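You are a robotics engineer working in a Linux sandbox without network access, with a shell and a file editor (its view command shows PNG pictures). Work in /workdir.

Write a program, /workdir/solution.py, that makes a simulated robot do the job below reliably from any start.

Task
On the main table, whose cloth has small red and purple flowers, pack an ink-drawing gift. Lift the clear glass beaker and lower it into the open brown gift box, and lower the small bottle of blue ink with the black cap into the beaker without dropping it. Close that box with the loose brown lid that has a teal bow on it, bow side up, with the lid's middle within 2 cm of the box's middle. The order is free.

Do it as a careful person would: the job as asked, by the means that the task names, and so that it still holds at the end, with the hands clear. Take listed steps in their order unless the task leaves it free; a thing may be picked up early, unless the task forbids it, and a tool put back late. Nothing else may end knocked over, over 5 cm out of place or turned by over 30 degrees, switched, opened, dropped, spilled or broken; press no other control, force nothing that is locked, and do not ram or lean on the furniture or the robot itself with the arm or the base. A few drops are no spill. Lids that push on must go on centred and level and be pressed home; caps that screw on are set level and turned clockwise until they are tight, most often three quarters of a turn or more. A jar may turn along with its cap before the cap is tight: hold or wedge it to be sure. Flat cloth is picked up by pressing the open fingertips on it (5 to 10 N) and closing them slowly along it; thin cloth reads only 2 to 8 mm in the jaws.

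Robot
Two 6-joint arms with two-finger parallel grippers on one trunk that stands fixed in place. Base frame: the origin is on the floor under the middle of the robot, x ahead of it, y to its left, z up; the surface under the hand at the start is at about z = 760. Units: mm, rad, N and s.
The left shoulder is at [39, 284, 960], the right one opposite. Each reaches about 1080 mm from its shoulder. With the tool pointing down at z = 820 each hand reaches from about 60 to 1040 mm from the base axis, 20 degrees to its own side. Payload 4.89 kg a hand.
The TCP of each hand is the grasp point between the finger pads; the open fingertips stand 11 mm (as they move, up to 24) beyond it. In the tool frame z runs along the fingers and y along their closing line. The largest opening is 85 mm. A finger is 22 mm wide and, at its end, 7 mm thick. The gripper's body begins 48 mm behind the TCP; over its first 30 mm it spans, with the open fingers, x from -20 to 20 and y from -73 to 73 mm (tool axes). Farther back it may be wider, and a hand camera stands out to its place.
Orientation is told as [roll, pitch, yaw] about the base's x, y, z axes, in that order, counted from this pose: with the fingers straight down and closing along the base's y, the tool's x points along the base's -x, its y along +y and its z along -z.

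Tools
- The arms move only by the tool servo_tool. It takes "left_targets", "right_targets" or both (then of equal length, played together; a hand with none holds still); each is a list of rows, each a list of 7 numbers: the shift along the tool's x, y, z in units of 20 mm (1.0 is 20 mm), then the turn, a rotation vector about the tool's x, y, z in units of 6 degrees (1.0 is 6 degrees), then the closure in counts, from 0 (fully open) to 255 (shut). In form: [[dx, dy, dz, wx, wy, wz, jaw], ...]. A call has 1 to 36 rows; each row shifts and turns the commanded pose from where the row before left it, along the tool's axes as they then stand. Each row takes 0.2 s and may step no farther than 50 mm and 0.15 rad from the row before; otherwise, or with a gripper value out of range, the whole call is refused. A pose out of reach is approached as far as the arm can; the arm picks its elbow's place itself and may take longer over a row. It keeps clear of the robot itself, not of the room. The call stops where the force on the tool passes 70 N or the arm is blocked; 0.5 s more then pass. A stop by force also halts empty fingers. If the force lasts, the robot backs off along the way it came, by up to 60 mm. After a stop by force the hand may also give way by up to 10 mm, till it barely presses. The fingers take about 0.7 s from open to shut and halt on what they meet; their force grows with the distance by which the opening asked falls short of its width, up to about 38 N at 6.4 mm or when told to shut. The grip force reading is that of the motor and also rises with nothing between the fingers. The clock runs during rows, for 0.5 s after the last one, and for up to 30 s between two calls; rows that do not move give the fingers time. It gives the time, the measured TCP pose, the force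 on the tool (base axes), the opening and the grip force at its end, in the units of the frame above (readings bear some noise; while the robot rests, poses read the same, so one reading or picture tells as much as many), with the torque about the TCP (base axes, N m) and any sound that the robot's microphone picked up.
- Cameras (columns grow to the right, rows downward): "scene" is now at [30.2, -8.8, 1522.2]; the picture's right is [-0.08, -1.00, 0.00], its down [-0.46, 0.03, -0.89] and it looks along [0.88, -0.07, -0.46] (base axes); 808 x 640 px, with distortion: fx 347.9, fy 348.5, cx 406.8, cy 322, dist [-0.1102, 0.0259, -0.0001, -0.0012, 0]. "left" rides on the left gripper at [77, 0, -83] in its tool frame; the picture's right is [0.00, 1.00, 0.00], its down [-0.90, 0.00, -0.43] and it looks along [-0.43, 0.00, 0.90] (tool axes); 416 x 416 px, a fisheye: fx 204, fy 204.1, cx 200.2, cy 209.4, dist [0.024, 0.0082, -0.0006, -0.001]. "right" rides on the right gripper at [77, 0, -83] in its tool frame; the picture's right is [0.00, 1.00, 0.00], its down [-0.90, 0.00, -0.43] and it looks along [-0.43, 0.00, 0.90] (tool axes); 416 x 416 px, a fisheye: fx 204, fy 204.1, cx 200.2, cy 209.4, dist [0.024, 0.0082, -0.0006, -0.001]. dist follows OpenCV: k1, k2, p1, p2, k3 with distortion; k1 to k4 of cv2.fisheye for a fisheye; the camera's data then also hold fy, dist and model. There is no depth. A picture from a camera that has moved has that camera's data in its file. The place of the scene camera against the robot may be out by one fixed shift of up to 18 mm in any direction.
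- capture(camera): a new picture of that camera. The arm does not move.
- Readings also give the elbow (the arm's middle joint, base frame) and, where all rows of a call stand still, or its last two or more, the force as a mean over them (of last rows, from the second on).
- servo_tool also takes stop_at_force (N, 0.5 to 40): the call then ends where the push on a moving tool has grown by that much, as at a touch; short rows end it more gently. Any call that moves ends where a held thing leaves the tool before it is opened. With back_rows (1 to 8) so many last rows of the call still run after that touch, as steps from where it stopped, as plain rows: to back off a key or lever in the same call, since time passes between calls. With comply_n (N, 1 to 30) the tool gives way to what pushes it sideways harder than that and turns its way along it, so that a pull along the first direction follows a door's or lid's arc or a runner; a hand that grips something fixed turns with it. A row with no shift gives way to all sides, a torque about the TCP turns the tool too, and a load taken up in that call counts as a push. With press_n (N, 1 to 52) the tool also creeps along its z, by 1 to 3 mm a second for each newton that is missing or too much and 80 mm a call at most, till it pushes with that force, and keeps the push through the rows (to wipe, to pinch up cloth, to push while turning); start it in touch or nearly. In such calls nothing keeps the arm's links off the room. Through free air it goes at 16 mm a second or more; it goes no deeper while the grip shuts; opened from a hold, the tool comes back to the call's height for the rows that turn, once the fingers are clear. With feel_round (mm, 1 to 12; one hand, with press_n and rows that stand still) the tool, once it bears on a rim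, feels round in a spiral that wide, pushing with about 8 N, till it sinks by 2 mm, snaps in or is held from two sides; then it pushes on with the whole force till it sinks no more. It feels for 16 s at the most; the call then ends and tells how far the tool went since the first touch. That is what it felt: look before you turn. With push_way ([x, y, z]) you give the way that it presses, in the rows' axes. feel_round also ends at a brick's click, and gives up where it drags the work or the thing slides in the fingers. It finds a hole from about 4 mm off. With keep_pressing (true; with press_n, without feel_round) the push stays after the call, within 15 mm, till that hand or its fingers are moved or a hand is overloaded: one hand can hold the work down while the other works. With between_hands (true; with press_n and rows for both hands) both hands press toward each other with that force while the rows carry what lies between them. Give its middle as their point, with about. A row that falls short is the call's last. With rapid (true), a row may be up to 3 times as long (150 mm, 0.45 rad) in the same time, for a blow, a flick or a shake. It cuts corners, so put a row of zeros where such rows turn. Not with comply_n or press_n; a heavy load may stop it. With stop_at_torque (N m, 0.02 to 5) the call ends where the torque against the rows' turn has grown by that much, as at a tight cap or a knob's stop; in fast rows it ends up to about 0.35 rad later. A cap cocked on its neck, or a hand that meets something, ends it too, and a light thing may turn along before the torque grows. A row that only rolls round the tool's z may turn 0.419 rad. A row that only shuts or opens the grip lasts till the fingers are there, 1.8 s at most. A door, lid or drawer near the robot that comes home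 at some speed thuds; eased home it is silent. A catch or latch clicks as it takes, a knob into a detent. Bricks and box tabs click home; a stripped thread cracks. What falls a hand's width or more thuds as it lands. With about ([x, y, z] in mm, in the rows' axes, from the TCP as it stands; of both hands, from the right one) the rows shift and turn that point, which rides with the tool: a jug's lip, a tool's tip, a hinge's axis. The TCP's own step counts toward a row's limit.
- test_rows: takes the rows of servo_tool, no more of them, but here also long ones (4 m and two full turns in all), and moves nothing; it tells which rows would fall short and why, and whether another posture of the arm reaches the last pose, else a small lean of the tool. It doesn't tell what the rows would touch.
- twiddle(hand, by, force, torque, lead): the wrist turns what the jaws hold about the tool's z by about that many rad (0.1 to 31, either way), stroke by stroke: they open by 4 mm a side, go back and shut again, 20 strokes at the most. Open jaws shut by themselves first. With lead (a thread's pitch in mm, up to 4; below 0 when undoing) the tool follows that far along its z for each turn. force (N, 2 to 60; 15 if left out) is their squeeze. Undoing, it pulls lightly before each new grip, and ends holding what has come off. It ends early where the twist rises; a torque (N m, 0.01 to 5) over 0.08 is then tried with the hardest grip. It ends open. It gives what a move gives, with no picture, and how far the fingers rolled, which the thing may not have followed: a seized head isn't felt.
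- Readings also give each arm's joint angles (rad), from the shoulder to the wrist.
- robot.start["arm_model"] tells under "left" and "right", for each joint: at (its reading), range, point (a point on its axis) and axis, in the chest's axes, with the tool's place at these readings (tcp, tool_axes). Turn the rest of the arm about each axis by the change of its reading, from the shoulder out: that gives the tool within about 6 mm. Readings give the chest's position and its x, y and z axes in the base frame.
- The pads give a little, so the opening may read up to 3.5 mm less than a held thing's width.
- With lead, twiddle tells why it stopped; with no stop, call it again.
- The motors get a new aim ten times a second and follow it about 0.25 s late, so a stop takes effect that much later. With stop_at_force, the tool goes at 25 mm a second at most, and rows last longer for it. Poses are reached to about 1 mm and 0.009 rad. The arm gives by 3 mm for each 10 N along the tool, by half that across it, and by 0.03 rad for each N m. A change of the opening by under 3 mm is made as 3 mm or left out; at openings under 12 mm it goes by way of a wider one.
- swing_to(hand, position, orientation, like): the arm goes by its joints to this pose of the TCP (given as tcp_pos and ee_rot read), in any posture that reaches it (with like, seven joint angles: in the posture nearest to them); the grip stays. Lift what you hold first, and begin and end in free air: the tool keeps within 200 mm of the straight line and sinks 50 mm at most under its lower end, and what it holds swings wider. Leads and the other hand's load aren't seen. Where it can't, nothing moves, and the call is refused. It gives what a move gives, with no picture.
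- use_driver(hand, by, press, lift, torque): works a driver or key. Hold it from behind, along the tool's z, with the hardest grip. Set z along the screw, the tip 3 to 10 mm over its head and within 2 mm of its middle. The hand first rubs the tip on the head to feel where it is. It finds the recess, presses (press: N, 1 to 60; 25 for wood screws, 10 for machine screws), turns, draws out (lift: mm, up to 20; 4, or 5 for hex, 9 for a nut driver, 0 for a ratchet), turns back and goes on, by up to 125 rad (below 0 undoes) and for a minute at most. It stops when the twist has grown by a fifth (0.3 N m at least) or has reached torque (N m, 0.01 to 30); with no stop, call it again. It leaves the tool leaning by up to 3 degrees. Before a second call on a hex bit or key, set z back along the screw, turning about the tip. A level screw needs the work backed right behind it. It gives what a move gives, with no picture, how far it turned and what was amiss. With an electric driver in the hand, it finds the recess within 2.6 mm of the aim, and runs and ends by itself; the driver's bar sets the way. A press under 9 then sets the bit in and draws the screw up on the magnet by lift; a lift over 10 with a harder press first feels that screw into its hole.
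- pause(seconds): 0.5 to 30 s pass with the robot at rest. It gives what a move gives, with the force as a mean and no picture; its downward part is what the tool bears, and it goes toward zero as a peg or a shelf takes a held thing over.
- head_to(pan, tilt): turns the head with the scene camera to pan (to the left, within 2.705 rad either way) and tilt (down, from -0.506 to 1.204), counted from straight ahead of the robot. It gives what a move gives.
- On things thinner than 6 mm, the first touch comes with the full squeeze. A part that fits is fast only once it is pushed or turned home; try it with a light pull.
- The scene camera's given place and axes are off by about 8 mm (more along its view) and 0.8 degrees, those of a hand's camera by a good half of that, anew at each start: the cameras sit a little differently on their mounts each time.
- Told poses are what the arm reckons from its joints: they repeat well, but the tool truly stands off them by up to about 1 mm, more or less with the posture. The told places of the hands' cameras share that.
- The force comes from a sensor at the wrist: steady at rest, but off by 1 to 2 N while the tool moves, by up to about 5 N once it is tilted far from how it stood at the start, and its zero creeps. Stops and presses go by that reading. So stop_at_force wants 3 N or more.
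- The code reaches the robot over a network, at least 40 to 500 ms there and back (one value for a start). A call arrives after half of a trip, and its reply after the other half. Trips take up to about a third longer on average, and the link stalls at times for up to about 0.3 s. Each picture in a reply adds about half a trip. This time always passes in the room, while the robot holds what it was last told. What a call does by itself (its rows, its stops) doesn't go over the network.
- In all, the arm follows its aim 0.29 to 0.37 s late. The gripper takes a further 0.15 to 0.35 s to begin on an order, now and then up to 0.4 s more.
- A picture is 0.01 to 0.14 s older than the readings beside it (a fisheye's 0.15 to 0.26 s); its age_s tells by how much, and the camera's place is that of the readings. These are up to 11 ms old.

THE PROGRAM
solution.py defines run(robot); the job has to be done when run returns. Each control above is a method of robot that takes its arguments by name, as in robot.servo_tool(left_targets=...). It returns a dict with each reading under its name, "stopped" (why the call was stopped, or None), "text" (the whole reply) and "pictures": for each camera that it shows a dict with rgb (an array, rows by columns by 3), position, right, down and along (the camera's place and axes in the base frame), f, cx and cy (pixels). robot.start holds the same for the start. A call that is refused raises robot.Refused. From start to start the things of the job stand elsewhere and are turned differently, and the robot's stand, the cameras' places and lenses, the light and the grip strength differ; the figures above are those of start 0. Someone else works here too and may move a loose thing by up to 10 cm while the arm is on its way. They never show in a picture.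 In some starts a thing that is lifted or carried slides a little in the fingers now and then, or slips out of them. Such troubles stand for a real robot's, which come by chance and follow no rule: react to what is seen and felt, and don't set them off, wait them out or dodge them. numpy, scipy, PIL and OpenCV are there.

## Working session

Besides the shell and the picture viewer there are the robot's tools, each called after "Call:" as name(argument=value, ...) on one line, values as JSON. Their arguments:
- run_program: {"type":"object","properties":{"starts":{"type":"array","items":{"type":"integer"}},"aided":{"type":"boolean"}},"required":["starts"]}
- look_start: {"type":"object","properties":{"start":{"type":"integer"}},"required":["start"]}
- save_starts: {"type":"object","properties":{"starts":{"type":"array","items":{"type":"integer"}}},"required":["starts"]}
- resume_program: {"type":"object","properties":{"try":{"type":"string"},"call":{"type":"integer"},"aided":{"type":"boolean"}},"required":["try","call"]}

Start 0 reads:
t: 0.0
left_tcp_pos: [583.5, 201.9, 1096.8]
left_ee_rot: [0.0, -0.002, 0.0]
left_force: [0.0, 0.0, 0.0]
left_moment: [0.0, 0.0, 0.0]
left_finger_gap: 85.1
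left_finger_force: 0.1
left_joint angles: [0.155, 0.143, 0.0, 1.534, 1.681, 1.571, 0.155]
left_elbow: [119.2, 404.1, 1380.9]
right_tcp_pos: [526.6, -191.2, 1177.9]
right_ee_rot: [0.0, 0.0, 0.0]
right_force: [0.0, 0.0, 0.0]
right_moment: [0.0, 0.0, 0.0]
right_finger_gap: 85.1
right_finger_force: 0.0
right_joint angles: [0.195, 0.028, 0.0, 1.454, 1.48, 1.571, 0.194]
right_elbow: [69.9, -411.1, 1384.9]
chest position: [-0.1, 0.1, 960.0]
chest axes: [[1.0, 0.0, 0.0], [0.0, 1.0, 0.0], [0.0, 0.0, 1.0]]
head pan, tilt: [-0.075, 0.482]
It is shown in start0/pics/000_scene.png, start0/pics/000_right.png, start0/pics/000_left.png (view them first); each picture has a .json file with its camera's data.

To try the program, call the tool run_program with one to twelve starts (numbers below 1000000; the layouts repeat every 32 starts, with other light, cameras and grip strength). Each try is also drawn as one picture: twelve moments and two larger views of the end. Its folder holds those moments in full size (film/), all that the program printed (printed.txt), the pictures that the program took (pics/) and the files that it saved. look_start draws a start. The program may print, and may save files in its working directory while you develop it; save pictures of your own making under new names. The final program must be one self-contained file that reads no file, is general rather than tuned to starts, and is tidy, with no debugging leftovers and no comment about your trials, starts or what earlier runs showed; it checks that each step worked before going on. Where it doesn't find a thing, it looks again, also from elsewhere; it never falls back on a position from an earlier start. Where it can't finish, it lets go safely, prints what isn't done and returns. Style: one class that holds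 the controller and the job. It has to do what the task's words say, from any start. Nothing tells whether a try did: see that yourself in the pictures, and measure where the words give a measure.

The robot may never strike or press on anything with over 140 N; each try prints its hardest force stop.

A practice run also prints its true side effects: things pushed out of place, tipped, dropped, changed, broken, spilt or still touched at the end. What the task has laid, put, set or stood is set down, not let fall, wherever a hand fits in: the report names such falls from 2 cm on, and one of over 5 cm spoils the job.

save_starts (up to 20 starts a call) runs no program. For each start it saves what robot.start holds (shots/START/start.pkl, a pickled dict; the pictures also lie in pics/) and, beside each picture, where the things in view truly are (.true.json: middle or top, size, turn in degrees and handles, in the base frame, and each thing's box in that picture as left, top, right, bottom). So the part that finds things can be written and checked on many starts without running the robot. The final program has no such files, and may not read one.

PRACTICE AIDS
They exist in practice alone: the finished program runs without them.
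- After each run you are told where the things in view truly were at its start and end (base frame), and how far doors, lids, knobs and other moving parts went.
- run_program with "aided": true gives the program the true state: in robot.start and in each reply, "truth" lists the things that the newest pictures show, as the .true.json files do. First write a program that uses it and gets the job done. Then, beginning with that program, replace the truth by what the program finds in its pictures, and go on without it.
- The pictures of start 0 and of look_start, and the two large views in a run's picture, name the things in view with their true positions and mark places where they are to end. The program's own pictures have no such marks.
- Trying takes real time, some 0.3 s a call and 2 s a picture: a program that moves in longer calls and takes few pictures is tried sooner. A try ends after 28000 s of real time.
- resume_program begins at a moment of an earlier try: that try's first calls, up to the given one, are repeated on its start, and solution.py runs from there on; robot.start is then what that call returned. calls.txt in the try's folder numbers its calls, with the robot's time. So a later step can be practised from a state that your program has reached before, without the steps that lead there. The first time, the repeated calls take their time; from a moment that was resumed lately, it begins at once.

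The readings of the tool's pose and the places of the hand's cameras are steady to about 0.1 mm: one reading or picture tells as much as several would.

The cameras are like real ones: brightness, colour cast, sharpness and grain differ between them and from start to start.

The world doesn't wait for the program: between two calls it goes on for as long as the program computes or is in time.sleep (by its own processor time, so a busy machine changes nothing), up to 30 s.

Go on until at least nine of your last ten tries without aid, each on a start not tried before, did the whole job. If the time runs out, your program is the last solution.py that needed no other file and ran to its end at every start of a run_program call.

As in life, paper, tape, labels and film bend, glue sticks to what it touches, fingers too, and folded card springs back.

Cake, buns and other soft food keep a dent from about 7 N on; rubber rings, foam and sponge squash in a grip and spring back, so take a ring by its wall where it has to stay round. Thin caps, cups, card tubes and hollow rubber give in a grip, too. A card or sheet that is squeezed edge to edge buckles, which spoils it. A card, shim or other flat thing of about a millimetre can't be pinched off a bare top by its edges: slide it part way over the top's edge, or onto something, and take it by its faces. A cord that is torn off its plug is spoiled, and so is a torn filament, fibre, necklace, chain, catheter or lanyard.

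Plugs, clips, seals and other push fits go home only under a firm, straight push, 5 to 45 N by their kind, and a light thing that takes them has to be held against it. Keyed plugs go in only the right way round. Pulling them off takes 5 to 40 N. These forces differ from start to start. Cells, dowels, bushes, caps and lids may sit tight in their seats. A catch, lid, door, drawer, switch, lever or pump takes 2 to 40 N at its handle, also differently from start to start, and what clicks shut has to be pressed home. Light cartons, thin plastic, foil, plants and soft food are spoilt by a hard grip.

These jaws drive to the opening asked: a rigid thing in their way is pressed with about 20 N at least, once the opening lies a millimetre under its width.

```bash
cd /workdir; ls -laR . | head -50; cat start0/pics/*.json; nproc; free -g; python3 -V; python3 -c "import cv2, scipy, numpy; print(cv2.__version__, scipy.__version__, numpy.__version__)"; pip list 2>/dev/null | head -80
```

```text
.:
total 16
drwxr-xr-x  4 agent agent 4096 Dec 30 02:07 .
drwxr-xr-x 22 root  root  4096 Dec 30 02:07 ..
drwxr-xr-x  2 agent agent 4096 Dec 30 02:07 pics
drwxr-xr-x  3 agent agent 4096 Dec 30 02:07 start0

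./pics:
total 8
drwxr-xr-x 2 agent agent 4096 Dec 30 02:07 .
drwxr-xr-x 4 agent agent 4096 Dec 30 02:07 ..

./start0:
total 12
drwxr-xr-x 3 agent agent 4096 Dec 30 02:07 .
drwxr-xr-x 4 agent agent 4096 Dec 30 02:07 ..
drwxr-xr-x 2 agent agent 4096 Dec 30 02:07 pics

./start0/pics:
total 1472
drwxr-xr-x 2 agent agent   4096 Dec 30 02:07 .
drwxr-xr-x 3 agent agent   4096 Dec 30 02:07 ..
-rw-r--r-- 1 agent agent    270 Jan  1  1970 000_left.json
-rw-r--r-- 1 agent agent 276173 Jan  1  1970 000_left.png
-rw-r--r-- 1 agent agent    269 Jan  1  1970 000_right.json
-rw-r--r-- 1 agent agent 305548 Jan  1  1970 000_right.png
-rw-r--r-- 1 agent agent    274 Jan  1  1970 000_scene.json
-rw-r--r-- 1 agent agent 898856 Jan  1  1970 000_scene.png
{"position": [507.1, 202.9, 1179.6], "right": [0.0004, 1.0, -0.0005], "down": [0.9015, -0.0001, 0.4328], "along": [0.4328, -0.0006, -0.9015], "f": 204.0, "cx": 200.2, "cy": 209.4, "fy": 204.1, "dist": [0.024, 0.0082, -0.0006, -0.001], "model": "fisheye", "age_s": 0.245}{"position": [449.2, -191.9, 1260.7], "right": [-0.0006, 1.0, 0.0002], "down": [0.9024, 0.0004, 0.4309], "along": [0.4309, 0.0004, -0.9024], "f": 204.0, "cx": 200.2, "cy": 209.4, "fy": 204.1, "dist": [0.024, 0.0082, -0.0006, -0.001], "model": "fisheye", "age_s": 0.215}{"position": [30.2, -8.8, 1522.2], "right": [-0.0751, -0.9972, 0.0], "down": [-0.4627, 0.0349, -0.8858], "along": [0.8833, -0.0666, -0.464], "f": 347.9, "cx": 406.8, "cy": 322.0, "fy": 348.5, "dist": [-0.1102, 0.0259, -0.0001, -0.0012, 0], "model": "radial", "age_s": 0.139}2
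               total        used        free      shared  buff/cache   available
Mem:               3           0           3           0           0           3
Swap:              0           0           0
Python 3.13.15
4.12.0 1.16.1 2.3.5
```

View /workdir/start0/pics/000_scene.png

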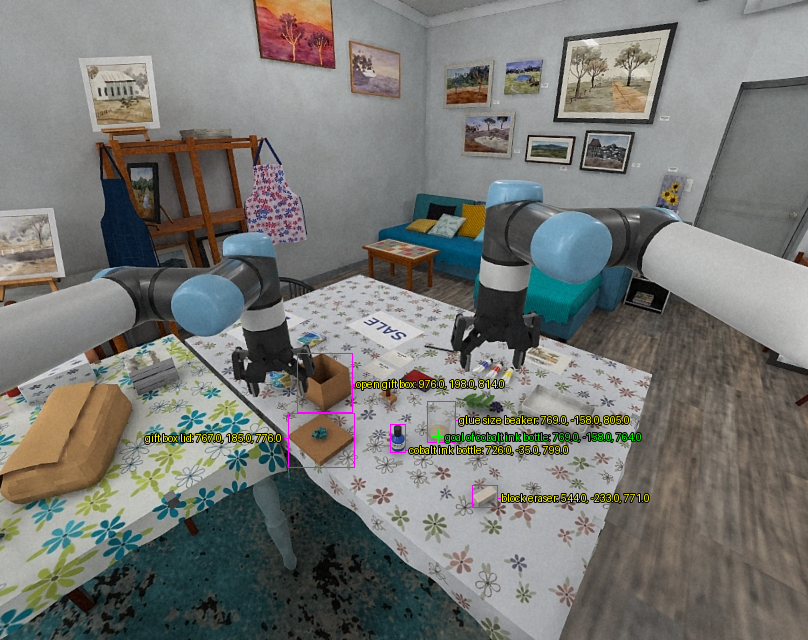

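View /workdir/start0/pics/000_right.png

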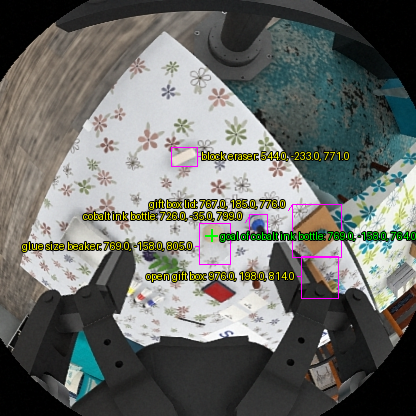

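View /workdir/start0/pics/000_left.png

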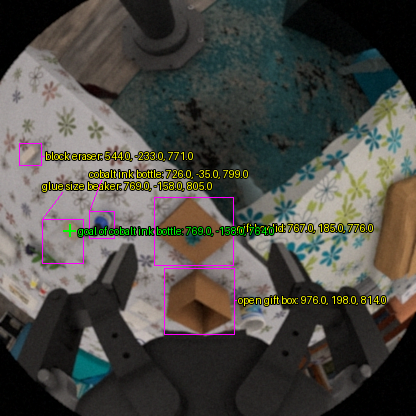

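Call:
save_starts(starts=[0,1,2,3,4,5,6,7,8,9,10,11,12,13,14,15])

```text
shots/0: start.pkl, pics/000_scene.true.json, pics/000_right.true.json, pics/000_left.true.json
shots/1: start.pkl, pics/000_scene.true.json, pics/000_right.true.json, pics/000_left.true.json
shots/2: start.pkl, pics/000_scene.true.json, pics/000_right.true.json, pics/000_left.true.json
shots/3: start.pkl, pics/000_scene.true.json, pics/000_right.true.json, pics/000_left.true.json
shots/4: start.pkl, pics/000_scene.true.json, pics/000_right.true.json, pics/000_left.true.json
shots/5: start.pkl, pics/000_scene.true.json, pics/000_right.true.json, pics/000_left.true.json
shots/6: start.pkl, pics/000_scene.true.json, pics/000_right.true.json, pics/000_left.true.json
shots/7: start.pkl, pics/000_scene.true.json, pics/000_right.true.json, pics/000_left.true.json
shots/8: start.pkl, pics/000_scene.true.json, pics/000_right.true.json, pics/000_left.true.json
shots/9: start.pkl, pics/000_scene.true.json, pics/000_right.true.json, pics/000_left.true.json
shots/10: start.pkl, pics/000_scene.true.json, pics/000_right.true.json, pics/000_left.true.json
shots/11: start.pkl, pics/000_scene.true.json, pics/000_right.true.json, pics/000_left.true.json
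shots/12: start.pkl, pics/000_scene.true.json, pics/000_right.true.json, pics/000_left.true.json
shots/13: start.pkl, pics/000_scene.true.json, pics/000_right.true.json, pics/000_left.true.json
shots/14: start.pkl, pics/000_scene.true.json, pics/000_right.true.json, pics/000_left.true.json
shots/15: start.pkl, pics/000_scene.true.json, pics/000_right.true.json, pics/000_left.true.json
```

```bash
cd /workdir; ls shots shots/0 shots/0/pics; cat shots/0/pics/000_scene.true.json; echo; python3 -c "
import pickle
d=pickle.load(open('shots/0/start.pkl','rb'))
for k,v in d.items():
    if k=='pictures':
        for c,p in v.items(): print(c,{a:(b if a!='rgb' else b.shape) for a,b in p.items()})
    else: print(k,':',v)
"
```

```text
shots:
0
1
10
11
12
13
14
15
2
3
4
5
6
7
8
9

shots/0:
pics
start.pkl

shots/0/pics:
000_left.json
000_left.png
000_left.true.json
000_right.json
000_right.png
000_right.true.json
000_scene.json
000_scene.png
000_scene.true.json
{"time_s": 0.0, "things": [{"name": "glue size beaker", "centre": [769.0, -158.0, 805.0], "size": [80.0, 78.0, 90.0], "yaw": -131.0, "tilt": 0, "foot_top_z": [760.0, 850.0], "box": [427, 401, 455, 442]}, {"name": "cobalt ink bottle", "centre": [726.0, -35.0, 799.0], "size": [38.0, 36.0, 78.0], "yaw": -109.0, "tilt": 0, "foot_top_z": [760.0, 838.0], "box": [390, 424, 405, 452]}, {"name": "size beaker", "top": [769.0, -158.0, 764.0], "size": [45.0, 45.0], "yaw": -131.0}, {"name": "gift box lid", "centre": [767.0, 185.0, 776.0], "size": [146.0, 121.0, 33.0], "yaw": -135.0, "tilt": 0, "foot_top_z": [760.0, 793.0], "box": [288, 413, 354, 467]}, {"name": "open gift box", "centre": [976.0, 198.0, 814.0], "size": [140.0, 115.0, 108.0], "yaw": -135.0, "tilt": 0, "foot_top_z": [760.0, 868.0], "box": [297, 353, 352, 412]}, {"name":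 "block eraser", "centre": [544.0, -233.0, 771.0], "size": [60.0, 24.0, 22.0], "yaw": -65.0, "tilt": 0, "foot_top_z": [760.0, 782.0], "box": [472, 485, 497, 507]}]}
stopped : None
text : t: 0.0
left_tcp_pos: [583.5, 201.9, 1096.8]
left_ee_rot: [0.0, -0.002, 0.0]
left_force: [0.0, 0.0, 0.0]
left_moment: [0.0, 0.0, 0.0]
left_finger_gap: 85.1
left_finger_force: 0.1
left_joint angles: [0.155, 0.143, 0.0, 1.534, 1.681, 1.571, 0.155]
left_elbow: [119.2, 404.1, 1380.9]
right_tcp_pos: [526.6, -191.2, 1177.9]
right_ee_rot: [0.0, 0.0, 0.0]
right_force: [0.0, 0.0, 0.0]
right_moment: [0.0, 0.0, 0.0]
right_finger_gap: 85.1
right_finger_force: 0.0
right_joint angles: [0.195, 0.028, 0.0, 1.454, 1.48, 1.571, 0.194]
right_elbow: [69.9, -411.1, 1384.9]
chest position: [-0.1, 0.1, 960.0]
chest axes: [[1.0, 0.0, 0.0], [0.0, 1.0, 0.0], [0.0, 0.0, 1.0]]
head pan, tilt: [-0.075, 0.482]
t : 0.0
left_tcp_pos : [583.5, 201.9, 1096.8]
left_ee_rot : [0.0, -0.002, 0.0]
left_force : [0.0, 0.0, 0.0]
left_moment : [0.0, 0.0, 0.0]
left_finger_gap : 85.1
left_finger_force : 0.1
left_joint angles : [0.155, 0.143, 0.0, 1.534, 1.681, 1.571, 0.155]
left_elbow : [119.2, 404.1, 1380.9]
right_tcp_pos : [526.6, -191.2, 1177.9]
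right_ee_rot : [0.0, 0.0, 0.0]
right_force : [0.0, 0.0, 0.0]
right_moment : [0.0, 0.0, 0.0]
right_finger_gap : 85.1
right_finger_force : 0.0
right_joint angles : [0.195, 0.028, 0.0, 1.454, 1.48, 1.571, 0.194]
right_elbow : [69.9, -411.1, 1384.9]
chest position : [-0.1, 0.1, 960.0]
chest axes : [[1.0, 0.0, 0.0], [0.0, 1.0, 0.0], [0.0, 0.0, 1.0]]
head pan, tilt : [-0.075, 0.482]
scene {'position': array([  30.2,   -8.8, 1522.2]), 'right': array([-0.0751, -0.9972,  0.    ]), 'down': array([-0.4627,  0.0349, -0.8858]), 'along': array([ 0.8833, -0.0666, -0.464 ]), 'f': 347.9, 'cx': 406.8, 'cy': 322.0, 'fy': 348.5, 'dist': array([-1.102e-01,  2.590e-02, -1.000e-04, -1.200e-03,  0.000e+00]), 'model': 'radial', 'age_s': 0.139, 'rgb': (640, 808, 3)}
right {'position': array([ 449.2, -191.9, 1260.7]), 'right': array([-6.e-04,  1.e+00,  2.e-04]), 'down': array([9.024e-01, 4.000e-04, 4.309e-01]), 'along': array([ 4.309e-01,  4.000e-04, -9.024e-01]), 'f': 204.0, 'cx': 200.2, 'cy': 209.4, 'fy': 204.1, 'dist': array([ 0.024 ,  0.0082, -0.0006, -0.001 ]), 'model': 'fisheye', 'age_s': 0.215, 'rgb': (416, 416, 3)}
left {'position': array([ 507.1,  202.9, 1179.6]), 'right': array([ 4.e-04,  1.e+00, -5.e-04]), 'down': array([ 9.015e-01, -1.000e-04,  4.328e-01]), 'along': array([ 4.328e-01, -6.000e-04, -9.015e-01]), 'f': 204.0, 'cx': 200.2, 'cy': 209.4, 'fy': 204.1, 'dist': array([ 0.024 ,  0.0082, -0.0006, -0.001 ]), 'model': 'fisheye', 'age_s': 0.245, 'rgb': (416, 416, 3)}
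arm_model : {'left': {'at': [0.15603, 0.14312, 0.0, 1.53502, 1.68058, 1.57062, 0.15533], 'range': [[-2.96706, 2.96706], [-1.65806, 1.95477], [0.0, 0.0], [0.03491, 2.86234], [-1.15192, 4.76475], [-2.96706, 2.96706], [-3.05433, 3.05433]], 'point': [[60.0, 420.0, 0.0], [38.6, 283.7, 0.0], [38.6, 283.7, 0.0], [118.8, 403.7, 420.7], [503.8, 343.1, 378.7], [484.1, 217.6, 378.7], [583.1, 202.0, 278.9]], 'axis': [[0.0, 0.0, -1.0], [0.1555, 0.9878, 0.0], [0.0, 0.0, 0.0], [0.1555, 0.9878, 0.0], [-0.1555, -0.9878, 0.0], [0.9878, -0.1555, 0.0024], [-0.0024, 0.0005, 1.0]], 'slides': [False, False, False, False, False, False, False], 'tcp': [583.4, 201.9, 136.9], 'tool_axes': [[-1.0, 0.0007, -0.0024], [0.0007, 1.0, -0.0005], [0.0024, -0.0005, -1.0]]}, 'right': {'at': [0.1946, 0.02758, 0.0, 1.45334, 1.48091, 1.57045, 0.19443], 'range': [[-2.96706, 2.96706], [-1.65806, 1.95477], [0.0, 0.0], [0.03491, 2.86234], [-1.15192, 4.76475], [-2.96706, 2.96706], [-3.05433, 3.05433]], 'point': [[60.0, -420.0, 0.0], [33.3, -284.6, 0.0], [33.3, -284.6, 0.0], [70.2, -410.9, 424.8], [453.2, -335.3, 460.0], [428.7, -210.7, 460.0], [526.8, -191.4, 360.0]], 'axis': [[0.0, 0.0, 1.0], [-0.1934, 0.9811, 0.0], [0.0, 0.0, 0.0], [-0.1934, 0.9811, 0.0], [0.1934, -0.9811, 0.0], [-0.9811, -0.1934, 0.0001], [-0.0002, 0.0003, -1.0]], 'slides': [False, False, False, False, False, False, False], 'tcp': [526.7, -191.3, 217.9], 'tool_axes': [[-1.0, -0.0003, 0.0002], [-0.0003, 1.0, 0.0003], [-0.0002, 0.0003, -1.0]]}}
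```

Call:
save_starts(starts=[16,17,18,19,20,21,22,23,24,25,26,27,28,29,30,31])

```text
shots/16: start.pkl, pics/000_scene.true.json, pics/000_right.true.json, pics/000_left.true.json
shots/17: start.pkl, pics/000_scene.true.json, pics/000_right.true.json, pics/000_left.true.json
shots/18: start.pkl, pics/000_scene.true.json, pics/000_right.true.json, pics/000_left.true.json
shots/19: start.pkl, pics/000_scene.true.json, pics/000_right.true.json, pics/000_left.true.json
shots/20: start.pkl, pics/000_scene.true.json, pics/000_right.true.json, pics/000_left.true.json
shots/21: start.pkl, pics/000_scene.true.json, pics/000_right.true.json, pics/000_left.true.json
shots/22: start.pkl, pics/000_scene.true.json, pics/000_right.true.json, pics/000_left.true.json
shots/23: start.pkl, pics/000_scene.true.json, pics/000_right.true.json, pics/000_left.true.json
shots/24: start.pkl, pics/000_scene.true.json, pics/000_right.true.json, pics/000_left.true.json
shots/25: start.pkl, pics/000_scene.true.json, pics/000_right.true.json, pics/000_left.true.json
shots/26: start.pkl, pics/000_scene.true.json, pics/000_right.true.json, pics/000_left.true.json
shots/27: start.pkl, pics/000_scene.true.json, pics/000_right.true.json, pics/000_left.true.json
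shots/28: start.pkl, pics/000_scene.true.json, pics/000_right.true.json, pics/000_left.true.json
shots/29: start.pkl, pics/000_scene.true.json, pics/000_right.true.json, pics/000_left.true.json
shots/30: start.pkl, pics/000_scene.true.json, pics/000_right.true.json, pics/000_left.true.json
shots/31: start.pkl, pics/000_scene.true.json, pics/000_right.true.json, pics/000_left.true.json
```

```bash
cd /workdir; python3 -c "
import pickle,json
for s in range(32):
    try: d=pickle.load(open(f'shots/{s}/start.pkl','rb'))
    except Exception as e: print(s,e); continue
    th={}
    for c in ['scene','left','right']:
        for t in json.load(open(f'shots/{s}/pics/000_{c}.true.json'))['things']: th[t['name']]=t
    print(s,'L',d['left_tcp_pos'],d['left_ee_rot'],'R',d['right_tcp_pos'],d['right_ee_rot'],d['head pan, tilt'],d['chest position'], d['pictures']['scene']['position'])
    for n,t in th.items():
        if 'centre' in t: print('     ',n,t['centre'],t['size'],t['yaw'],t['foot_top_z'])
"
```

```text
0 L [583.5, 201.9, 1096.8] [0.0, -0.002, 0.0] R [526.6, -191.2, 1177.9] [0.0, 0.0, 0.0] [-0.075, 0.482] [-0.1, 0.1, 960.0] [  30.2   -8.8 1522.2]
      glue size beaker [769.0, -158.0, 805.0] [80.0, 78.0, 90.0] -131.0 [760.0, 850.0]
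      cobalt ink bottle [726.0, -35.0, 799.0] [38.0, 36.0, 78.0] -109.0 [760.0, 838.0]
      gift box lid [767.0, 185.0, 776.0] [146.0, 121.0, 33.0] -135.0 [760.0, 793.0]
      open gift box [976.0, 198.0, 814.0] [140.0, 115.0, 108.0] -135.0 [760.0, 868.0]
      block eraser [544.0, -233.0, 771.0] [60.0, 24.0, 22.0] -65.0 [760.0, 782.0]
1 L [539.1, 152.5, 1113.8] [0.0, 0.0, 0.0] R [499.7, -254.8, 1136.3] [0.0, 0.0, 0.0] [-0.037, 0.813] [0.0, -0.2, 960.0] [  13.6   -3.6 1486.2]
      glue size beaker [783.0, -211.0, 805.0] [80.0, 78.0, 90.0] -84.0 [760.0, 850.0]
      open gift box [811.0, 189.0, 814.0] [140.0, 115.0, 108.0] 45.0 [760.0, 868.0]
      cobalt ink bottle [407.0, -206.0, 799.0] [38.0, 36.0, 78.0] -92.0 [760.0, 838.0]
      gift box lid [646.0, 23.0, 776.0] [146.0, 121.0, 33.0] -135.0 [760.0, 793.0]
      block eraser [509.0, -269.0, 771.0] [60.0, 24.0, 22.0] -65.0 [760.0, 782.0]
2 L [525.4, 195.4, 1156.7] [0.0, 0.0, 0.0] R [539.1, -153.0, 1131.1] [0.0, 0.0, 0.0] [0.075, 0.63] [0.0, 0.0, 960.2] [  24.2    8.3 1505.4]
      glue size beaker [686.0, -10.0, 805.0] [80.0, 78.0, 90.0] -65.0 [760.0, 850.0]
      cobalt ink bottle [856.0, -165.0, 799.0] [38.0, 36.0, 78.0] 66.0 [760.0, 838.0]
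      gift box lid [763.0, 146.0, 776.0] [146.0, 121.0, 33.0] -135.0 [760.0, 793.0]
      open gift box [976.0, 198.0, 814.0] [140.0, 115.0, 108.0] -135.0 [760.0, 868.0]
      block eraser [544.0, -233.0, 771.0] [60.0, 24.0, 22.0] -65.0 [760.0, 782.0]
3 L [529.7, 184.3, 1147.9] [0.0, 0.0, 0.0] R [501.2, -250.6, 1092.0] [0.0, 0.002, 0.0] [-0.127, 0.599] [-0.1, 0.1, 960.0] [  25.   -14.3 1508.8]
      glue size beaker [783.0, -134.0, 805.0] [80.0, 78.0, 90.0] -59.0 [760.0, 850.0]
      open gift box [934.0, 211.0, 814.0] [140.0, 115.0, 108.0] 134.0 [760.0, 868.0]
      cobalt ink bottle [566.0, -132.0, 799.0] [38.0, 36.0, 78.0] -109.0 [760.0, 838.0]
      gift box lid [697.0, 136.0, 776.0] [146.0, 121.0, 33.0] -135.0 [760.0, 793.0]
      block eraser [509.0, -198.0, 771.0] [60.0, 24.0, 22.0] -65.0 [760.0, 782.0]
4 L [503.7, 245.4, 1094.1] [0.0, 0.002, 0.0] R [528.3, -185.5, 1120.3] [0.0, 0.002, 0.0] [-0.059, 0.784] [0.1, -0.1, 960.1] [  15.4   -6.1 1489.1]
      glue size beaker [819.0, -163.0, 805.0] [80.0, 78.0, 90.0] -46.0 [760.0, 850.0]
      cobalt ink bottle [642.0, -98.0, 799.0] [38.0, 36.0, 78.0] 59.0 [760.0, 838.0]
      gift box lid [781.0, 143.0, 776.0] [146.0, 121.0, 33.0] -135.0 [760.0, 793.0]
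      open gift box [976.0, 198.0, 814.0] [140.0, 115.0, 108.0] -135.0 [760.0, 868.0]
      block eraser [544.0, -233.0, 771.0] [60.0, 24.0, 22.0] -65.0 [760.0, 782.0]
5 L [552.8, 91.5, 1083.0] [0.0, 0.0, 0.0] R [575.9, -282.3, 1107.9] [0.0, 0.0, 0.0] [-0.042, 0.799] [-0.1, -0.1, 960.1] [  14.4   -4.2 1487.5]
      glue size beaker [692.0, -258.0, 805.0] [80.0, 78.0, 90.0] -48.0 [760.0, 850.0]
      cobalt ink bottle [506.0, -177.0, 799.0] [38.0, 36.0, 78.0] 14.0 [760.0, 838.0]
      gift box lid [827.0, 30.0, 776.0] [146.0, 121.0, 33.0] -135.0 [760.0, 793.0]
      open gift box [1044.0, 80.0, 814.0] [140.0, 115.0, 108.0] -130.0 [760.0, 868.0]
      block eraser [580.0, -269.0, 771.0] [60.0, 24.0, 22.0] -65.0 [760.0, 782.0]
6 L [526.5, 190.3, 1099.3] [-0.002, 0.0, 0.0] R [499.4, -254.6, 1127.7] [0.0, 0.0, 0.0] [-0.222, 0.684] [-0.1, 0.1, 959.9] [  19.   -23.7 1499.5]
      glue size beaker [673.0, -141.0, 805.0] [80.0, 78.0, 90.0] 111.0 [760.0, 850.0]
      cobalt ink bottle [598.0, -283.0, 799.0] [38.0, 36.0, 78.0] 59.0 [760.0, 838.0]
      gift box lid [658.0, 49.0, 776.0] [146.0, 121.0, 33.0] -135.0 [760.0, 793.0]
      open gift box [940.0, 163.0, 814.0] [140.0, 115.0, 108.0] -135.0 [760.0, 868.0]
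      block eraser [509.0, -269.0, 771.0] [60.0, 24.0, 22.0] -65.0 [760.0, 782.0]
7 L [496.2, 261.2, 1186.9] [0.0, 0.0, 0.0] R [527.7, -191.6, 1164.8] [0.0, -0.002, 0.0] [0.052, 0.88] [0.0, 0.0, 960.1] [   8.7    5.  1479.7]
      glue size beaker [774.0, 6.0, 805.0] [80.0, 78.0, 90.0] -16.0 [760.0, 850.0]
      cobalt ink bottle [700.0, -188.0, 799.0] [38.0, 36.0, 78.0] -156.0 [760.0, 838.0]
      gift box lid [643.0, 127.0, 776.0] [146.0, 121.0, 33.0] -135.0 [760.0, 793.0]
      open gift box [835.0, 230.0, 814.0] [140.0, 115.0, 108.0] -164.0 [760.0, 868.0]
      block eraser [509.0, -198.0, 771.0] [60.0, 24.0, 22.0] -65.0 [760.0, 782.0]
8 L [522.8, 200.6, 1117.6] [0.0, 0.002, 0.0] R [532.5, -267.8, 1086.2] [0.0, 0.002, 0.0] [-0.168, 0.939] [-0.1, -0.1, 960.1] [   2.9  -15.1 1474.2]
      glue size beaker [613.0, -148.0, 805.0] [80.0, 78.0, 90.0] 119.0 [760.0, 850.0]
      cobalt ink bottle [433.0, -175.0, 799.0] [38.0, 36.0, 78.0] -81.0 [760.0, 838.0]
      gift box lid [832.0, 36.0, 776.0] [146.0, 121.0, 33.0] -135.0 [760.0, 793.0]
      open gift box [902.0, 226.0, 814.0] [140.0, 115.0, 108.0] 172.0 [760.0, 868.0]
      block eraser [544.0, -233.0, 771.0] [60.0, 24.0, 22.0] -65.0 [760.0, 782.0]
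9 L [543.0, 139.6, 1089.9] [0.0, 0.0, 0.0] R [625.4, -433.1, 1139.6] [0.0, 0.0, 0.0] [-0.374, 0.703] [-0.1, -0.0, 960.0] [  13.2  -38.9 1497.5]
      glue size beaker [642.0, -307.0, 805.0] [80.0, 78.0, 90.0] 151.0 [760.0, 850.0]
      cobalt ink bottle [453.0, -344.0, 799.0] [38.0, 36.0, 78.0] -155.0 [760.0, 838.0]
      gift box lid [679.0, -18.0, 776.0] [146.0, 121.0, 33.0] -135.0 [760.0, 793.0]
      open gift box [985.0, 63.0, 814.0] [140.0, 115.0, 108.0] -140.0 [760.0, 868.0]
      block eraser [509.0, -269.0, 771.0] [60.0, 24.0, 22.0] -65.0 [760.0, 782.0]
      silk flower sprig [834.0, -339.0, 780.0] [160.0, 80.0, 40.0] -125.0 [760.0, 800.0]
      paint tray [785.0, -587.0, 772.0] [200.0, 140.0, 25.0] -135.0 [760.0, 785.0]
10 L [607.6, 232.8, 1127.8] [0.0, 0.0, 0.002] R [536.2, -163.5, 1146.4] [-0.002, 0.0, 0.0] [0.009, 0.789] [-0.0, 0.0, 960.0] [1.5200e+01 9.0000e-01 1.4885e+03]
      glue size beaker [792.0, 30.0, 805.0] [80.0, 78.0, 90.0] -58.0 [760.0, 850.0]
      cobalt ink bottle [779.0, -120.0, 799.0] [38.0, 36.0, 78.0] -48.0 [760.0, 838.0]
      gift box lid [810.0, 236.0, 776.0] [146.0, 121.0, 33.0] -135.0 [760.0, 793.0]
      open gift box [944.0, 111.0, 814.0] [140.0, 115.0, 108.0] 94.0 [760.0, 868.0]
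      block eraser [509.0, -269.0, 771.0] [60.0, 24.0, 22.0] -65.0 [760.0, 782.0]
11 L [509.9, 233.1, 1173.2] [0.0, 0.002, 0.0] R [531.8, -177.3, 1147.3] [0.003, 0.002, -0.003] [0.051, 0.625] [0.1, -0.1, 960.0] [  24.5    5.6 1505.9]
      glue size beaker [563.0, -8.0, 805.0] [80.0, 78.0, 90.0] -94.0 [760.0, 850.0]
      cobalt ink bottle [890.0, -109.0, 799.0] [38.0, 36.0, 78.0] 102.0 [760.0, 838.0]
      gift box lid [851.0, 62.0, 776.0] [146.0, 121.0, 33.0] -135.0 [760.0, 793.0]
      open gift box [1068.0, 126.0, 814.0] [140.0, 115.0, 108.0] 48.0 [760.0, 868.0]
      block eraser [580.0, -198.0, 771.0] [60.0, 24.0, 22.0] -65.0 [760.0, 782.0]
12 L [500.5, 252.3, 1164.7] [0.0, 0.0, 0.0] R [518.2, -213.8, 1096.4] [0.0, 0.0, 0.0] [-0.03, 0.538] [-0.1, -0.2, 960.0] [  28.6   -3.4 1515.9]
      glue size beaker [751.0, -71.0, 805.0] [80.0, 78.0, 90.0] -49.0 [760.0, 850.0]
      cobalt ink bottle [734.0, -191.0, 799.0] [38.0, 36.0, 78.0] 48.0 [760.0, 838.0]
      gift box lid [875.0, 71.0, 776.0] [146.0, 121.0, 33.0] -135.0 [760.0, 793.0]
      open gift box [908.0, 317.0, 814.0] [140.0, 115.0, 108.0] 42.0 [760.0, 868.0]
      block eraser [580.0, -198.0, 771.0] [60.0, 24.0, 22.0] -65.0 [760.0, 782.0]
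13 L [560.5, 253.6, 1125.8] [0.0, 0.0, 0.0] R [482.1, -286.1, 1153.7] [0.0, 0.0, 0.0] [-0.154, 0.595] [-0.1, 0.1, 960.0] [  24.8  -17.1 1509.2]
      glue size beaker [727.0, -75.0, 805.0] [80.0, 78.0, 90.0] 169.0 [760.0, 850.0]
      cobalt ink bottle [740.0, -380.0, 799.0] [38.0, 36.0, 78.0] 36.0 [760.0, 838.0]
      gift box lid [817.0, 78.0, 776.0] [146.0, 121.0, 33.0] -135.0 [760.0, 793.0]
      open gift box [1011.0, 163.0, 814.0] [140.0, 115.0, 108.0] -135.0 [760.0, 868.0]
      block eraser [580.0, -269.0, 771.0] [60.0, 24.0, 22.0] -65.0 [760.0, 782.0]
14 L [514.0, 224.1, 1155.2] [0.0, 0.001, 0.002] R [548.2, -286.3, 1080.4] [0.0, 0.0, 0.0] [-0.152, 0.923] [-0.1, 0.1, 960.4] [   4.4  -13.8 1475.6]
      glue size beaker [636.0, -228.0, 805.0] [80.0, 78.0, 90.0] 171.0 [760.0, 850.0]
      cobalt ink bottle [651.0, -108.0, 799.0] [38.0, 36.0, 78.0] -155.0 [760.0, 838.0]
      gift box lid [653.0, 90.0, 776.0] [146.0, 121.0, 33.0] -135.0 [760.0, 793.0]
      open gift box [823.0, 224.0, 814.0] [140.0, 115.0, 108.0] 110.0 [760.0, 868.0]
      block eraser [509.0, -198.0, 771.0] [60.0, 24.0, 22.0] -65.0 [760.0, 782.0]
      silk flower sprig [834.0, -269.0, 780.0] [160.0, 80.0, 40.0] -125.0 [760.0, 800.0]
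15 L [459.2, 540.8, 1129.9] [0.0, 0.0, 0.0] R [473.9, 14.6, 1163.7] [0.0, 0.0, 0.0] [0.695, 0.656] [-0.0, -0.0, 959.8] [  -2.2   69.8 1502.5]
      glue size beaker [631.0, 303.0, 805.0] [80.0, 78.0, 90.0] 51.0 [760.0, 850.0]
      open gift box [500.0, 780.0, 814.0] [140.0, 115.0, 108.0] -90.0 [760.0, 868.0]
      cobalt ink bottle [580.0, 146.0, 799.0] [38.0, 36.0, 78.0] 74.0 [760.0, 838.0]
      gift box lid [419.0, 610.0, 776.0] [146.0, 121.0, 33.0] -90.0 [760.0, 793.0]
      sold stamp [620.0, 600.0, 796.0] [56.0, 30.0, 72.0] -90.0 [760.0, 832.0]
      block eraser [500.0, 170.0, 771.0] [60.0, 24.0, 22.0] -20.0 [760.0, 782.0]
16 L [559.6, 220.5, 1156.5] [0.0, 0.0, 0.002] R [511.2, -313.8, 1179.4] [0.002, -0.001, 0.002] [0.042, 0.574] [-0.1, 0.1, 960.0] [  26.9    4.7 1511.5]
      glue size beaker [750.0, -266.0, 805.0] [80.0, 78.0, 90.0] 43.0 [760.0, 850.0]
      cobalt ink bottle [772.0, -146.0, 799.0] [38.0, 36.0, 78.0] 53.0 [760.0, 838.0]
      gift box lid [706.0, 92.0, 776.0] [146.0, 121.0, 33.0] -135.0 [760.0, 793.0]
      open gift box [850.0, 201.0, 814.0] [140.0, 115.0, 108.0] -88.0 [760.0, 868.0]
      block eraser [580.0, -198.0, 771.0] [60.0, 24.0, 22.0] -65.0 [760.0, 782.0]
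17 L [551.8, 98.0, 1091.8] [0.0, 0.0, 0.0] R [459.6, -320.5, 1163.6] [0.0, 0.0, 0.001] [-0.288, 0.897] [-0.0, 0.1, 960.1] [   3.6  -26.5 1478. ]
      glue size beaker [552.0, -104.0, 805.0] [80.0, 78.0, 90.0] -77.0 [760.0, 850.0]
      cobalt ink bottle [528.0, -335.0, 799.0] [38.0, 36.0, 78.0] -77.0 [760.0, 838.0]
      gift box lid [699.0, 40.0, 776.0] [146.0, 121.0, 33.0] -135.0 [760.0, 793.0]
      open gift box [871.0, -1.0, 814.0] [140.0, 115.0, 108.0] -43.0 [760.0, 868.0]
      block eraser [580.0, -269.0, 771.0] [60.0, 24.0, 22.0] -65.0 [760.0, 782.0]
18 L [561.3, 285.8, 1129.7] [0.0, 0.0, 0.0] R [631.1, -248.9, 1081.9] [0.002, 0.002, -0.002] [-0.166, 0.597] [-0.2, -0.1, 959.8] [  24.5  -18.5 1509. ]
      glue size beaker [831.0, -75.0, 805.0] [80.0, 78.0, 90.0] -78.0 [760.0, 850.0]
      cobalt ink bottle [716.0, -18.0, 799.0] [38.0, 36.0, 78.0] -149.0 [760.0, 838.0]
      gift box lid [791.0, 65.0, 776.0] [146.0, 121.0, 33.0] -135.0 [760.0, 793.0]
      open gift box [999.0, 185.0, 814.0] [140.0, 115.0, 108.0] 165.0 [760.0, 868.0]
      block eraser [580.0, -198.0, 771.0] [60.0, 24.0, 22.0] -65.0 [760.0, 782.0]
      silk flower sprig [905.0, -269.0, 780.0] [160.0, 80.0, 40.0] -125.0 [760.0, 800.0]
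19 L [615.3, 233.3, 1082.9] [0.0, 0.0, 0.0] R [640.1, -267.0, 1107.3] [0.0, 0.0, 0.0] [-0.002, 0.815] [0.2, 0.2, 960.2] [ 1.3400e+01 -1.0000e-01  1.4858e+03]
      glue size beaker [617.0, -72.0, 805.0] [80.0, 78.0, 90.0] -34.0 [760.0, 850.0]
      cobalt ink bottle [818.0, -225.0, 799.0] [38.0, 36.0, 78.0] 9.0 [760.0, 838.0]
      gift box lid [801.0, 127.0, 776.0] [146.0, 121.0, 33.0] -135.0 [760.0, 793.0]
      open gift box [1021.0, 81.0, 814.0] [140.0, 115.0, 108.0] 102.0 [760.0, 868.0]
      block eraser [580.0, -269.0, 771.0] [60.0, 24.0, 22.0] -65.0 [760.0, 782.0]
      silk flower sprig [905.0, -339.0, 780.0] [160.0, 80.0, 40.0] -125.0 [760.0, 800.0]
20 L [458.3, 323.0, 1179.4] [0.0, 0.0, 0.002] R [528.7, -184.6, 1172.0] [0.0, 0.0, 0.0] [0.271, 0.871] [0.0, 0.1, 959.6] [   6.    25.4 1480.5]
      glue size beaker [692.0, -35.0, 805.0] [80.0, 78.0, 90.0] 41.0 [760.0, 850.0]
      cobalt ink bottle [573.0, 64.0, 799.0] [38.0, 36.0, 78.0] -73.0 [760.0, 838.0]
      gift box lid [729.0, 172.0, 776.0] [146.0, 121.0, 33.0] -135.0 [760.0, 793.0]
      open gift box [824.0, 322.0, 814.0] [140.0, 115.0, 108.0] -137.0 [760.0, 868.0]
      block eraser [509.0, -198.0, 771.0] [60.0, 24.0, 22.0] -65.0 [760.0, 782.0]
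21 L [513.8, 223.4, 1147.9] [0.001, 0.0, 0.003] R [506.2, -240.4, 1178.1] [0.0, -0.002, 0.004] [-0.145, 0.937] [0.1, -0.2, 960.0] [   3.3  -13.1 1474.3]
      glue size beaker [569.0, -134.0, 805.0] [80.0, 78.0, 90.0] 69.0 [760.0, 850.0]
      cobalt ink bottle [466.0, -211.0, 799.0] [38.0, 36.0, 78.0] 162.0 [760.0, 838.0]
      gift box lid [673.0, 52.0, 776.0] [146.0, 121.0, 33.0] -135.0 [760.0, 793.0]
      open gift box [896.0, 115.0, 814.0] [140.0, 115.0, 108.0] -55.0 [760.0, 868.0]
      block eraser [509.0, -269.0, 771.0] [60.0, 24.0, 22.0] -65.0 [760.0, 782.0]
22 L [583.7, 270.7, 1143.2] [0.0, 0.0, 0.0] R [529.7, -182.3, 1147.1] [0.0, 0.0, 0.0] [-0.077, 0.862] [-0.1, 0.0, 960.0] [   9.8   -7.3 1481.3]
      glue size beaker [815.0, 7.0, 805.0] [80.0, 78.0, 90.0] 116.0 [760.0, 850.0]
      cobalt ink bottle [791.0, -187.0, 799.0] [38.0, 36.0, 78.0] 136.0 [760.0, 838.0]
      gift box lid [600.0, 10.0, 776.0] [146.0, 121.0, 33.0] -135.0 [760.0, 793.0]
      open gift box [813.0, 242.0, 814.0] [140.0, 115.0, 108.0] -131.0 [760.0, 868.0]
      block eraser [509.0, -269.0, 771.0] [60.0, 24.0, 22.0] -65.0 [760.0, 782.0]
23 L [596.3, 228.2, 1142.4] [0.0, 0.0, 0.002] R [596.3, -239.3, 1127.4] [0.0, 0.0, 0.0] [-0.079, 0.878] [-0.1, 0.1, 960.0] [   8.6   -7.5 1479.8]
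      glue size beaker [484.0, -34.0, 805.0] [80.0, 78.0, 90.0] -25.0 [760.0, 850.0]
      cobalt ink bottle [653.0, -286.0, 799.0] [38.0, 36.0, 78.0] -16.0 [760.0, 838.0]
      gift box lid [793.0, 52.0, 776.0] [146.0, 121.0, 33.0] -135.0 [760.0, 793.0]
      open gift box [927.0, 233.0, 814.0] [140.0, 115.0, 108.0] 142.0 [760.0, 868.0]
      block eraser [509.0, -198.0, 771.0] [60.0, 24.0, 22.0] -65.0 [760.0, 782.0]
      silk flower sprig [834.0, -269.0, 780.0] [160.0, 80.0, 40.0] -125.0 [760.0, 800.0]
24 L [544.5, 133.1, 1140.3] [0.0, 0.0, 0.0] R [485.8, -279.3, 1155.0] [0.0, -0.002, 0.0] [-0.182, 0.658] [-0.1, -0.0, 960.1] [  21.2  -19.7 1502.3]
      glue size beaker [621.0, -114.0, 805.0] [80.0, 78.0, 90.0] 54.0 [760.0, 850.0]
      cobalt ink bottle [517.0, -169.0, 799.0] [38.0, 36.0, 78.0] 132.0 [760.0, 838.0]
      gift box lid [819.0, -58.0, 776.0] [146.0, 121.0, 33.0] -135.0 [760.0, 793.0]
      open gift box [1060.0, 80.0, 814.0] [140.0, 115.0, 108.0] -26.0 [760.0, 868.0]
      block eraser [580.0, -269.0, 771.0] [60.0, 24.0, 22.0] -65.0 [760.0, 782.0]
25 L [527.6, 299.6, 1139.7] [0.0, 0.0, 0.0] R [517.7, -214.9, 1187.4] [0.0, 0.0, 0.002] [0.047, 0.841] [-0.1, -0.0, 960.0] [  11.5    4.6 1483.4]
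      glue size beaker [646.0, 62.0, 805.0] [80.0, 78.0, 90.0] 164.0 [760.0, 850.0]
      cobalt ink bottle [626.0, -249.0, 799.0] [38.0, 36.0, 78.0] 43.0 [760.0, 838.0]
      gift box lid [1046.0, 132.0, 776.0] [146.0, 121.0, 33.0] -135.0 [760.0, 793.0]
      open gift box [885.0, 263.0, 814.0] [140.0, 115.0, 108.0] 131.0 [760.0, 868.0]
      block eraser [545.0, -233.0, 771.0] [60.0, 24.0, 22.0] -65.0 [760.0, 782.0]
26 L [527.0, 191.0, 1117.9] [0.0, 0.0, 0.0] R [597.5, -325.8, 1145.3] [-0.002, 0.0, 0.0] [-0.316, 0.651] [-0.0, -0.1, 960.0] [  18.   -34.  1503.1]
      glue size beaker [900.0, -149.0, 805.0] [80.0, 78.0, 90.0] -61.0 [760.0, 850.0]
      cobalt ink bottle [655.0, -116.0, 799.0] [38.0, 36.0, 78.0] 102.0 [760.0, 838.0]
      gift box lid [841.0, 20.0, 776.0] [146.0, 121.0, 33.0] -135.0 [760.0, 793.0]
      open gift box [1050.0, 115.0, 814.0] [140.0, 115.0, 108.0] 131.0 [760.0, 868.0]
      block eraser [580.0, -269.0, 771.0] [60.0, 24.0, 22.0] -65.0 [760.0, 782.0]
27 L [603.7, 199.3, 1121.2] [0.0, -0.002, 0.0] R [629.5, -387.3, 1151.8] [0.0, 0.0, 0.0] [-0.155, 0.871] [0.0, 0.0, 960.1] [   8.4  -14.8 1480.6]
      glue size beaker [770.0, -170.0, 805.0] [80.0, 78.0, 90.0] 125.0 [760.0, 850.0]
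      cobalt ink bottle [713.0, -351.0, 799.0] [38.0, 36.0, 78.0] 77.0 [760.0, 838.0]
      gift box lid [697.0, 45.0, 776.0] [146.0, 121.0, 33.0] -135.0 [760.0, 793.0]
      open gift box [915.0, 132.0, 814.0] [140.0, 115.0, 108.0] 76.0 [760.0, 868.0]
      block eraser [580.0, -198.0, 771.0] [60.0, 24.0, 22.0] -65.0 [760.0, 782.0]
28 L [465.2, 575.3, 1110.5] [0.0, 0.0, 0.0] R [469.9, 65.2, 1133.4] [-0.002, -0.002, 0.0] [0.506, 0.749] [0.1, -0.1, 960.1] [   4.8   50.3 1492.6]
      glue size beaker [589.0, 411.0, 805.0] [80.0, 78.0, 90.0] 8.0 [760.0, 850.0]
      open gift box [620.0, 915.0, 814.0] [140.0, 115.0, 108.0] 83.0 [760.0, 868.0]
      cobalt ink bottle [576.0, 76.0, 799.0] [38.0, 36.0, 78.0] -106.0 [760.0, 838.0]
      gift box lid [530.0, 584.0, 776.0] [146.0, 121.0, 33.0] -90.0 [760.0, 793.0]
      sold stamp [620.0, 600.0, 796.0] [56.0, 30.0, 72.0] -90.0 [760.0, 832.0]
      block eraser [500.0, 170.0, 771.0] [60.0, 24.0, 22.0] -20.0 [760.0, 782.0]
29 L [530.4, 182.1, 1135.5] [0.0, 0.0, 0.0] R [523.5, -326.6, 1146.6] [0.0, 0.0, 0.002] [0.143, 0.775] [0.1, 0.2, 959.9] [  15.1   14.6 1489.9]
      glue size beaker [750.0, -245.0, 805.0] [80.0, 78.0, 90.0] -27.0 [760.0, 850.0]
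      cobalt ink bottle [849.0, -180.0, 799.0] [38.0, 36.0, 78.0] -139.0 [760.0, 838.0]
      gift box lid [688.0, 49.0, 776.0] [146.0, 121.0, 33.0] -135.0 [760.0, 793.0]
      open gift box [789.0, 205.0, 814.0] [140.0, 115.0, 108.0] -120.0 [760.0, 868.0]
      block eraser [545.0, -233.0, 771.0] [60.0, 24.0, 22.0] -65.0 [760.0, 782.0]
30 L [583.9, 200.8, 1104.3] [0.0, 0.0, 0.0] R [485.9, -279.8, 1109.2] [0.004, 0.0, 0.0] [0.024, 0.806] [0.1, -0.1, 960.0] [  13.9    2.5 1486.8]
      glue size beaker [656.0, -309.0, 805.0] [80.0, 78.0, 90.0] -168.0 [760.0, 850.0]
      cobalt ink bottle [529.0, -58.0, 799.0] [38.0, 36.0, 78.0] 27.0 [760.0, 838.0]
      gift box lid [795.0, -88.0, 776.0] [146.0, 121.0, 33.0] -135.0 [760.0, 793.0]
      open gift box [976.0, 198.0, 814.0] [140.0, 115.0, 108.0] -135.0 [760.0, 868.0]
      block eraser [545.0, -233.0, 771.0] [60.0, 24.0, 22.0] -65.0 [760.0, 782.0]
31 L [631.9, 275.1, 1114.0] [0.0, 0.0, 0.0] R [527.3, -298.1, 1118.0] [0.0, 0.0, 0.002] [0.08, 0.641] [0.0, -0.0, 960.0] [  23.5    8.8 1504.1]
      glue size beaker [639.0, -199.0, 805.0] [80.0, 78.0, 90.0] -40.0 [760.0, 850.0]
      cobalt ink bottle [614.0, -105.0, 799.0] [38.0, 36.0, 78.0] 48.0 [760.0, 838.0]
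      gift box lid [718.0, 43.0, 776.0] [146.0, 121.0, 33.0] -135.0 [760.0, 793.0]
      open gift box [890.0, 164.0, 814.0] [140.0, 115.0, 108.0] -9.0 [760.0, 868.0]
      block eraser [509.0, -269.0, 771.0] [60.0, 24.0, 22.0] -65.0 [760.0, 782.0]
```

```bash
cd /workdir; mkdir -p dev view; cat > dev/crop.py <<'E'
import pickle,json,sys,numpy as np,cv2
def load(s): return pickle.load(open(f'/workdir/shots/{s}/start.pkl','rb'))
d=load(0)
im=d['pictures']['scene']['rgb']
c=im[320:520,260:560]
cv2.imwrite('/workdir/view/a.png',cv2.resize(c,None,fx=4,fy=4,interpolation=cv2.INTER_CUBIC)[:,:,::-1])
ims=[load(s)['pictures']['scene']['rgb'] for s in (15,28,11,25)]
cv2.imwrite('/workdir/view/b.png',np.vstack([np.hstack(ims[:2]),np.hstack(ims[2:])])[:,:,::-1])
E
python3 dev/crop.py
```

```text
(no output)
```

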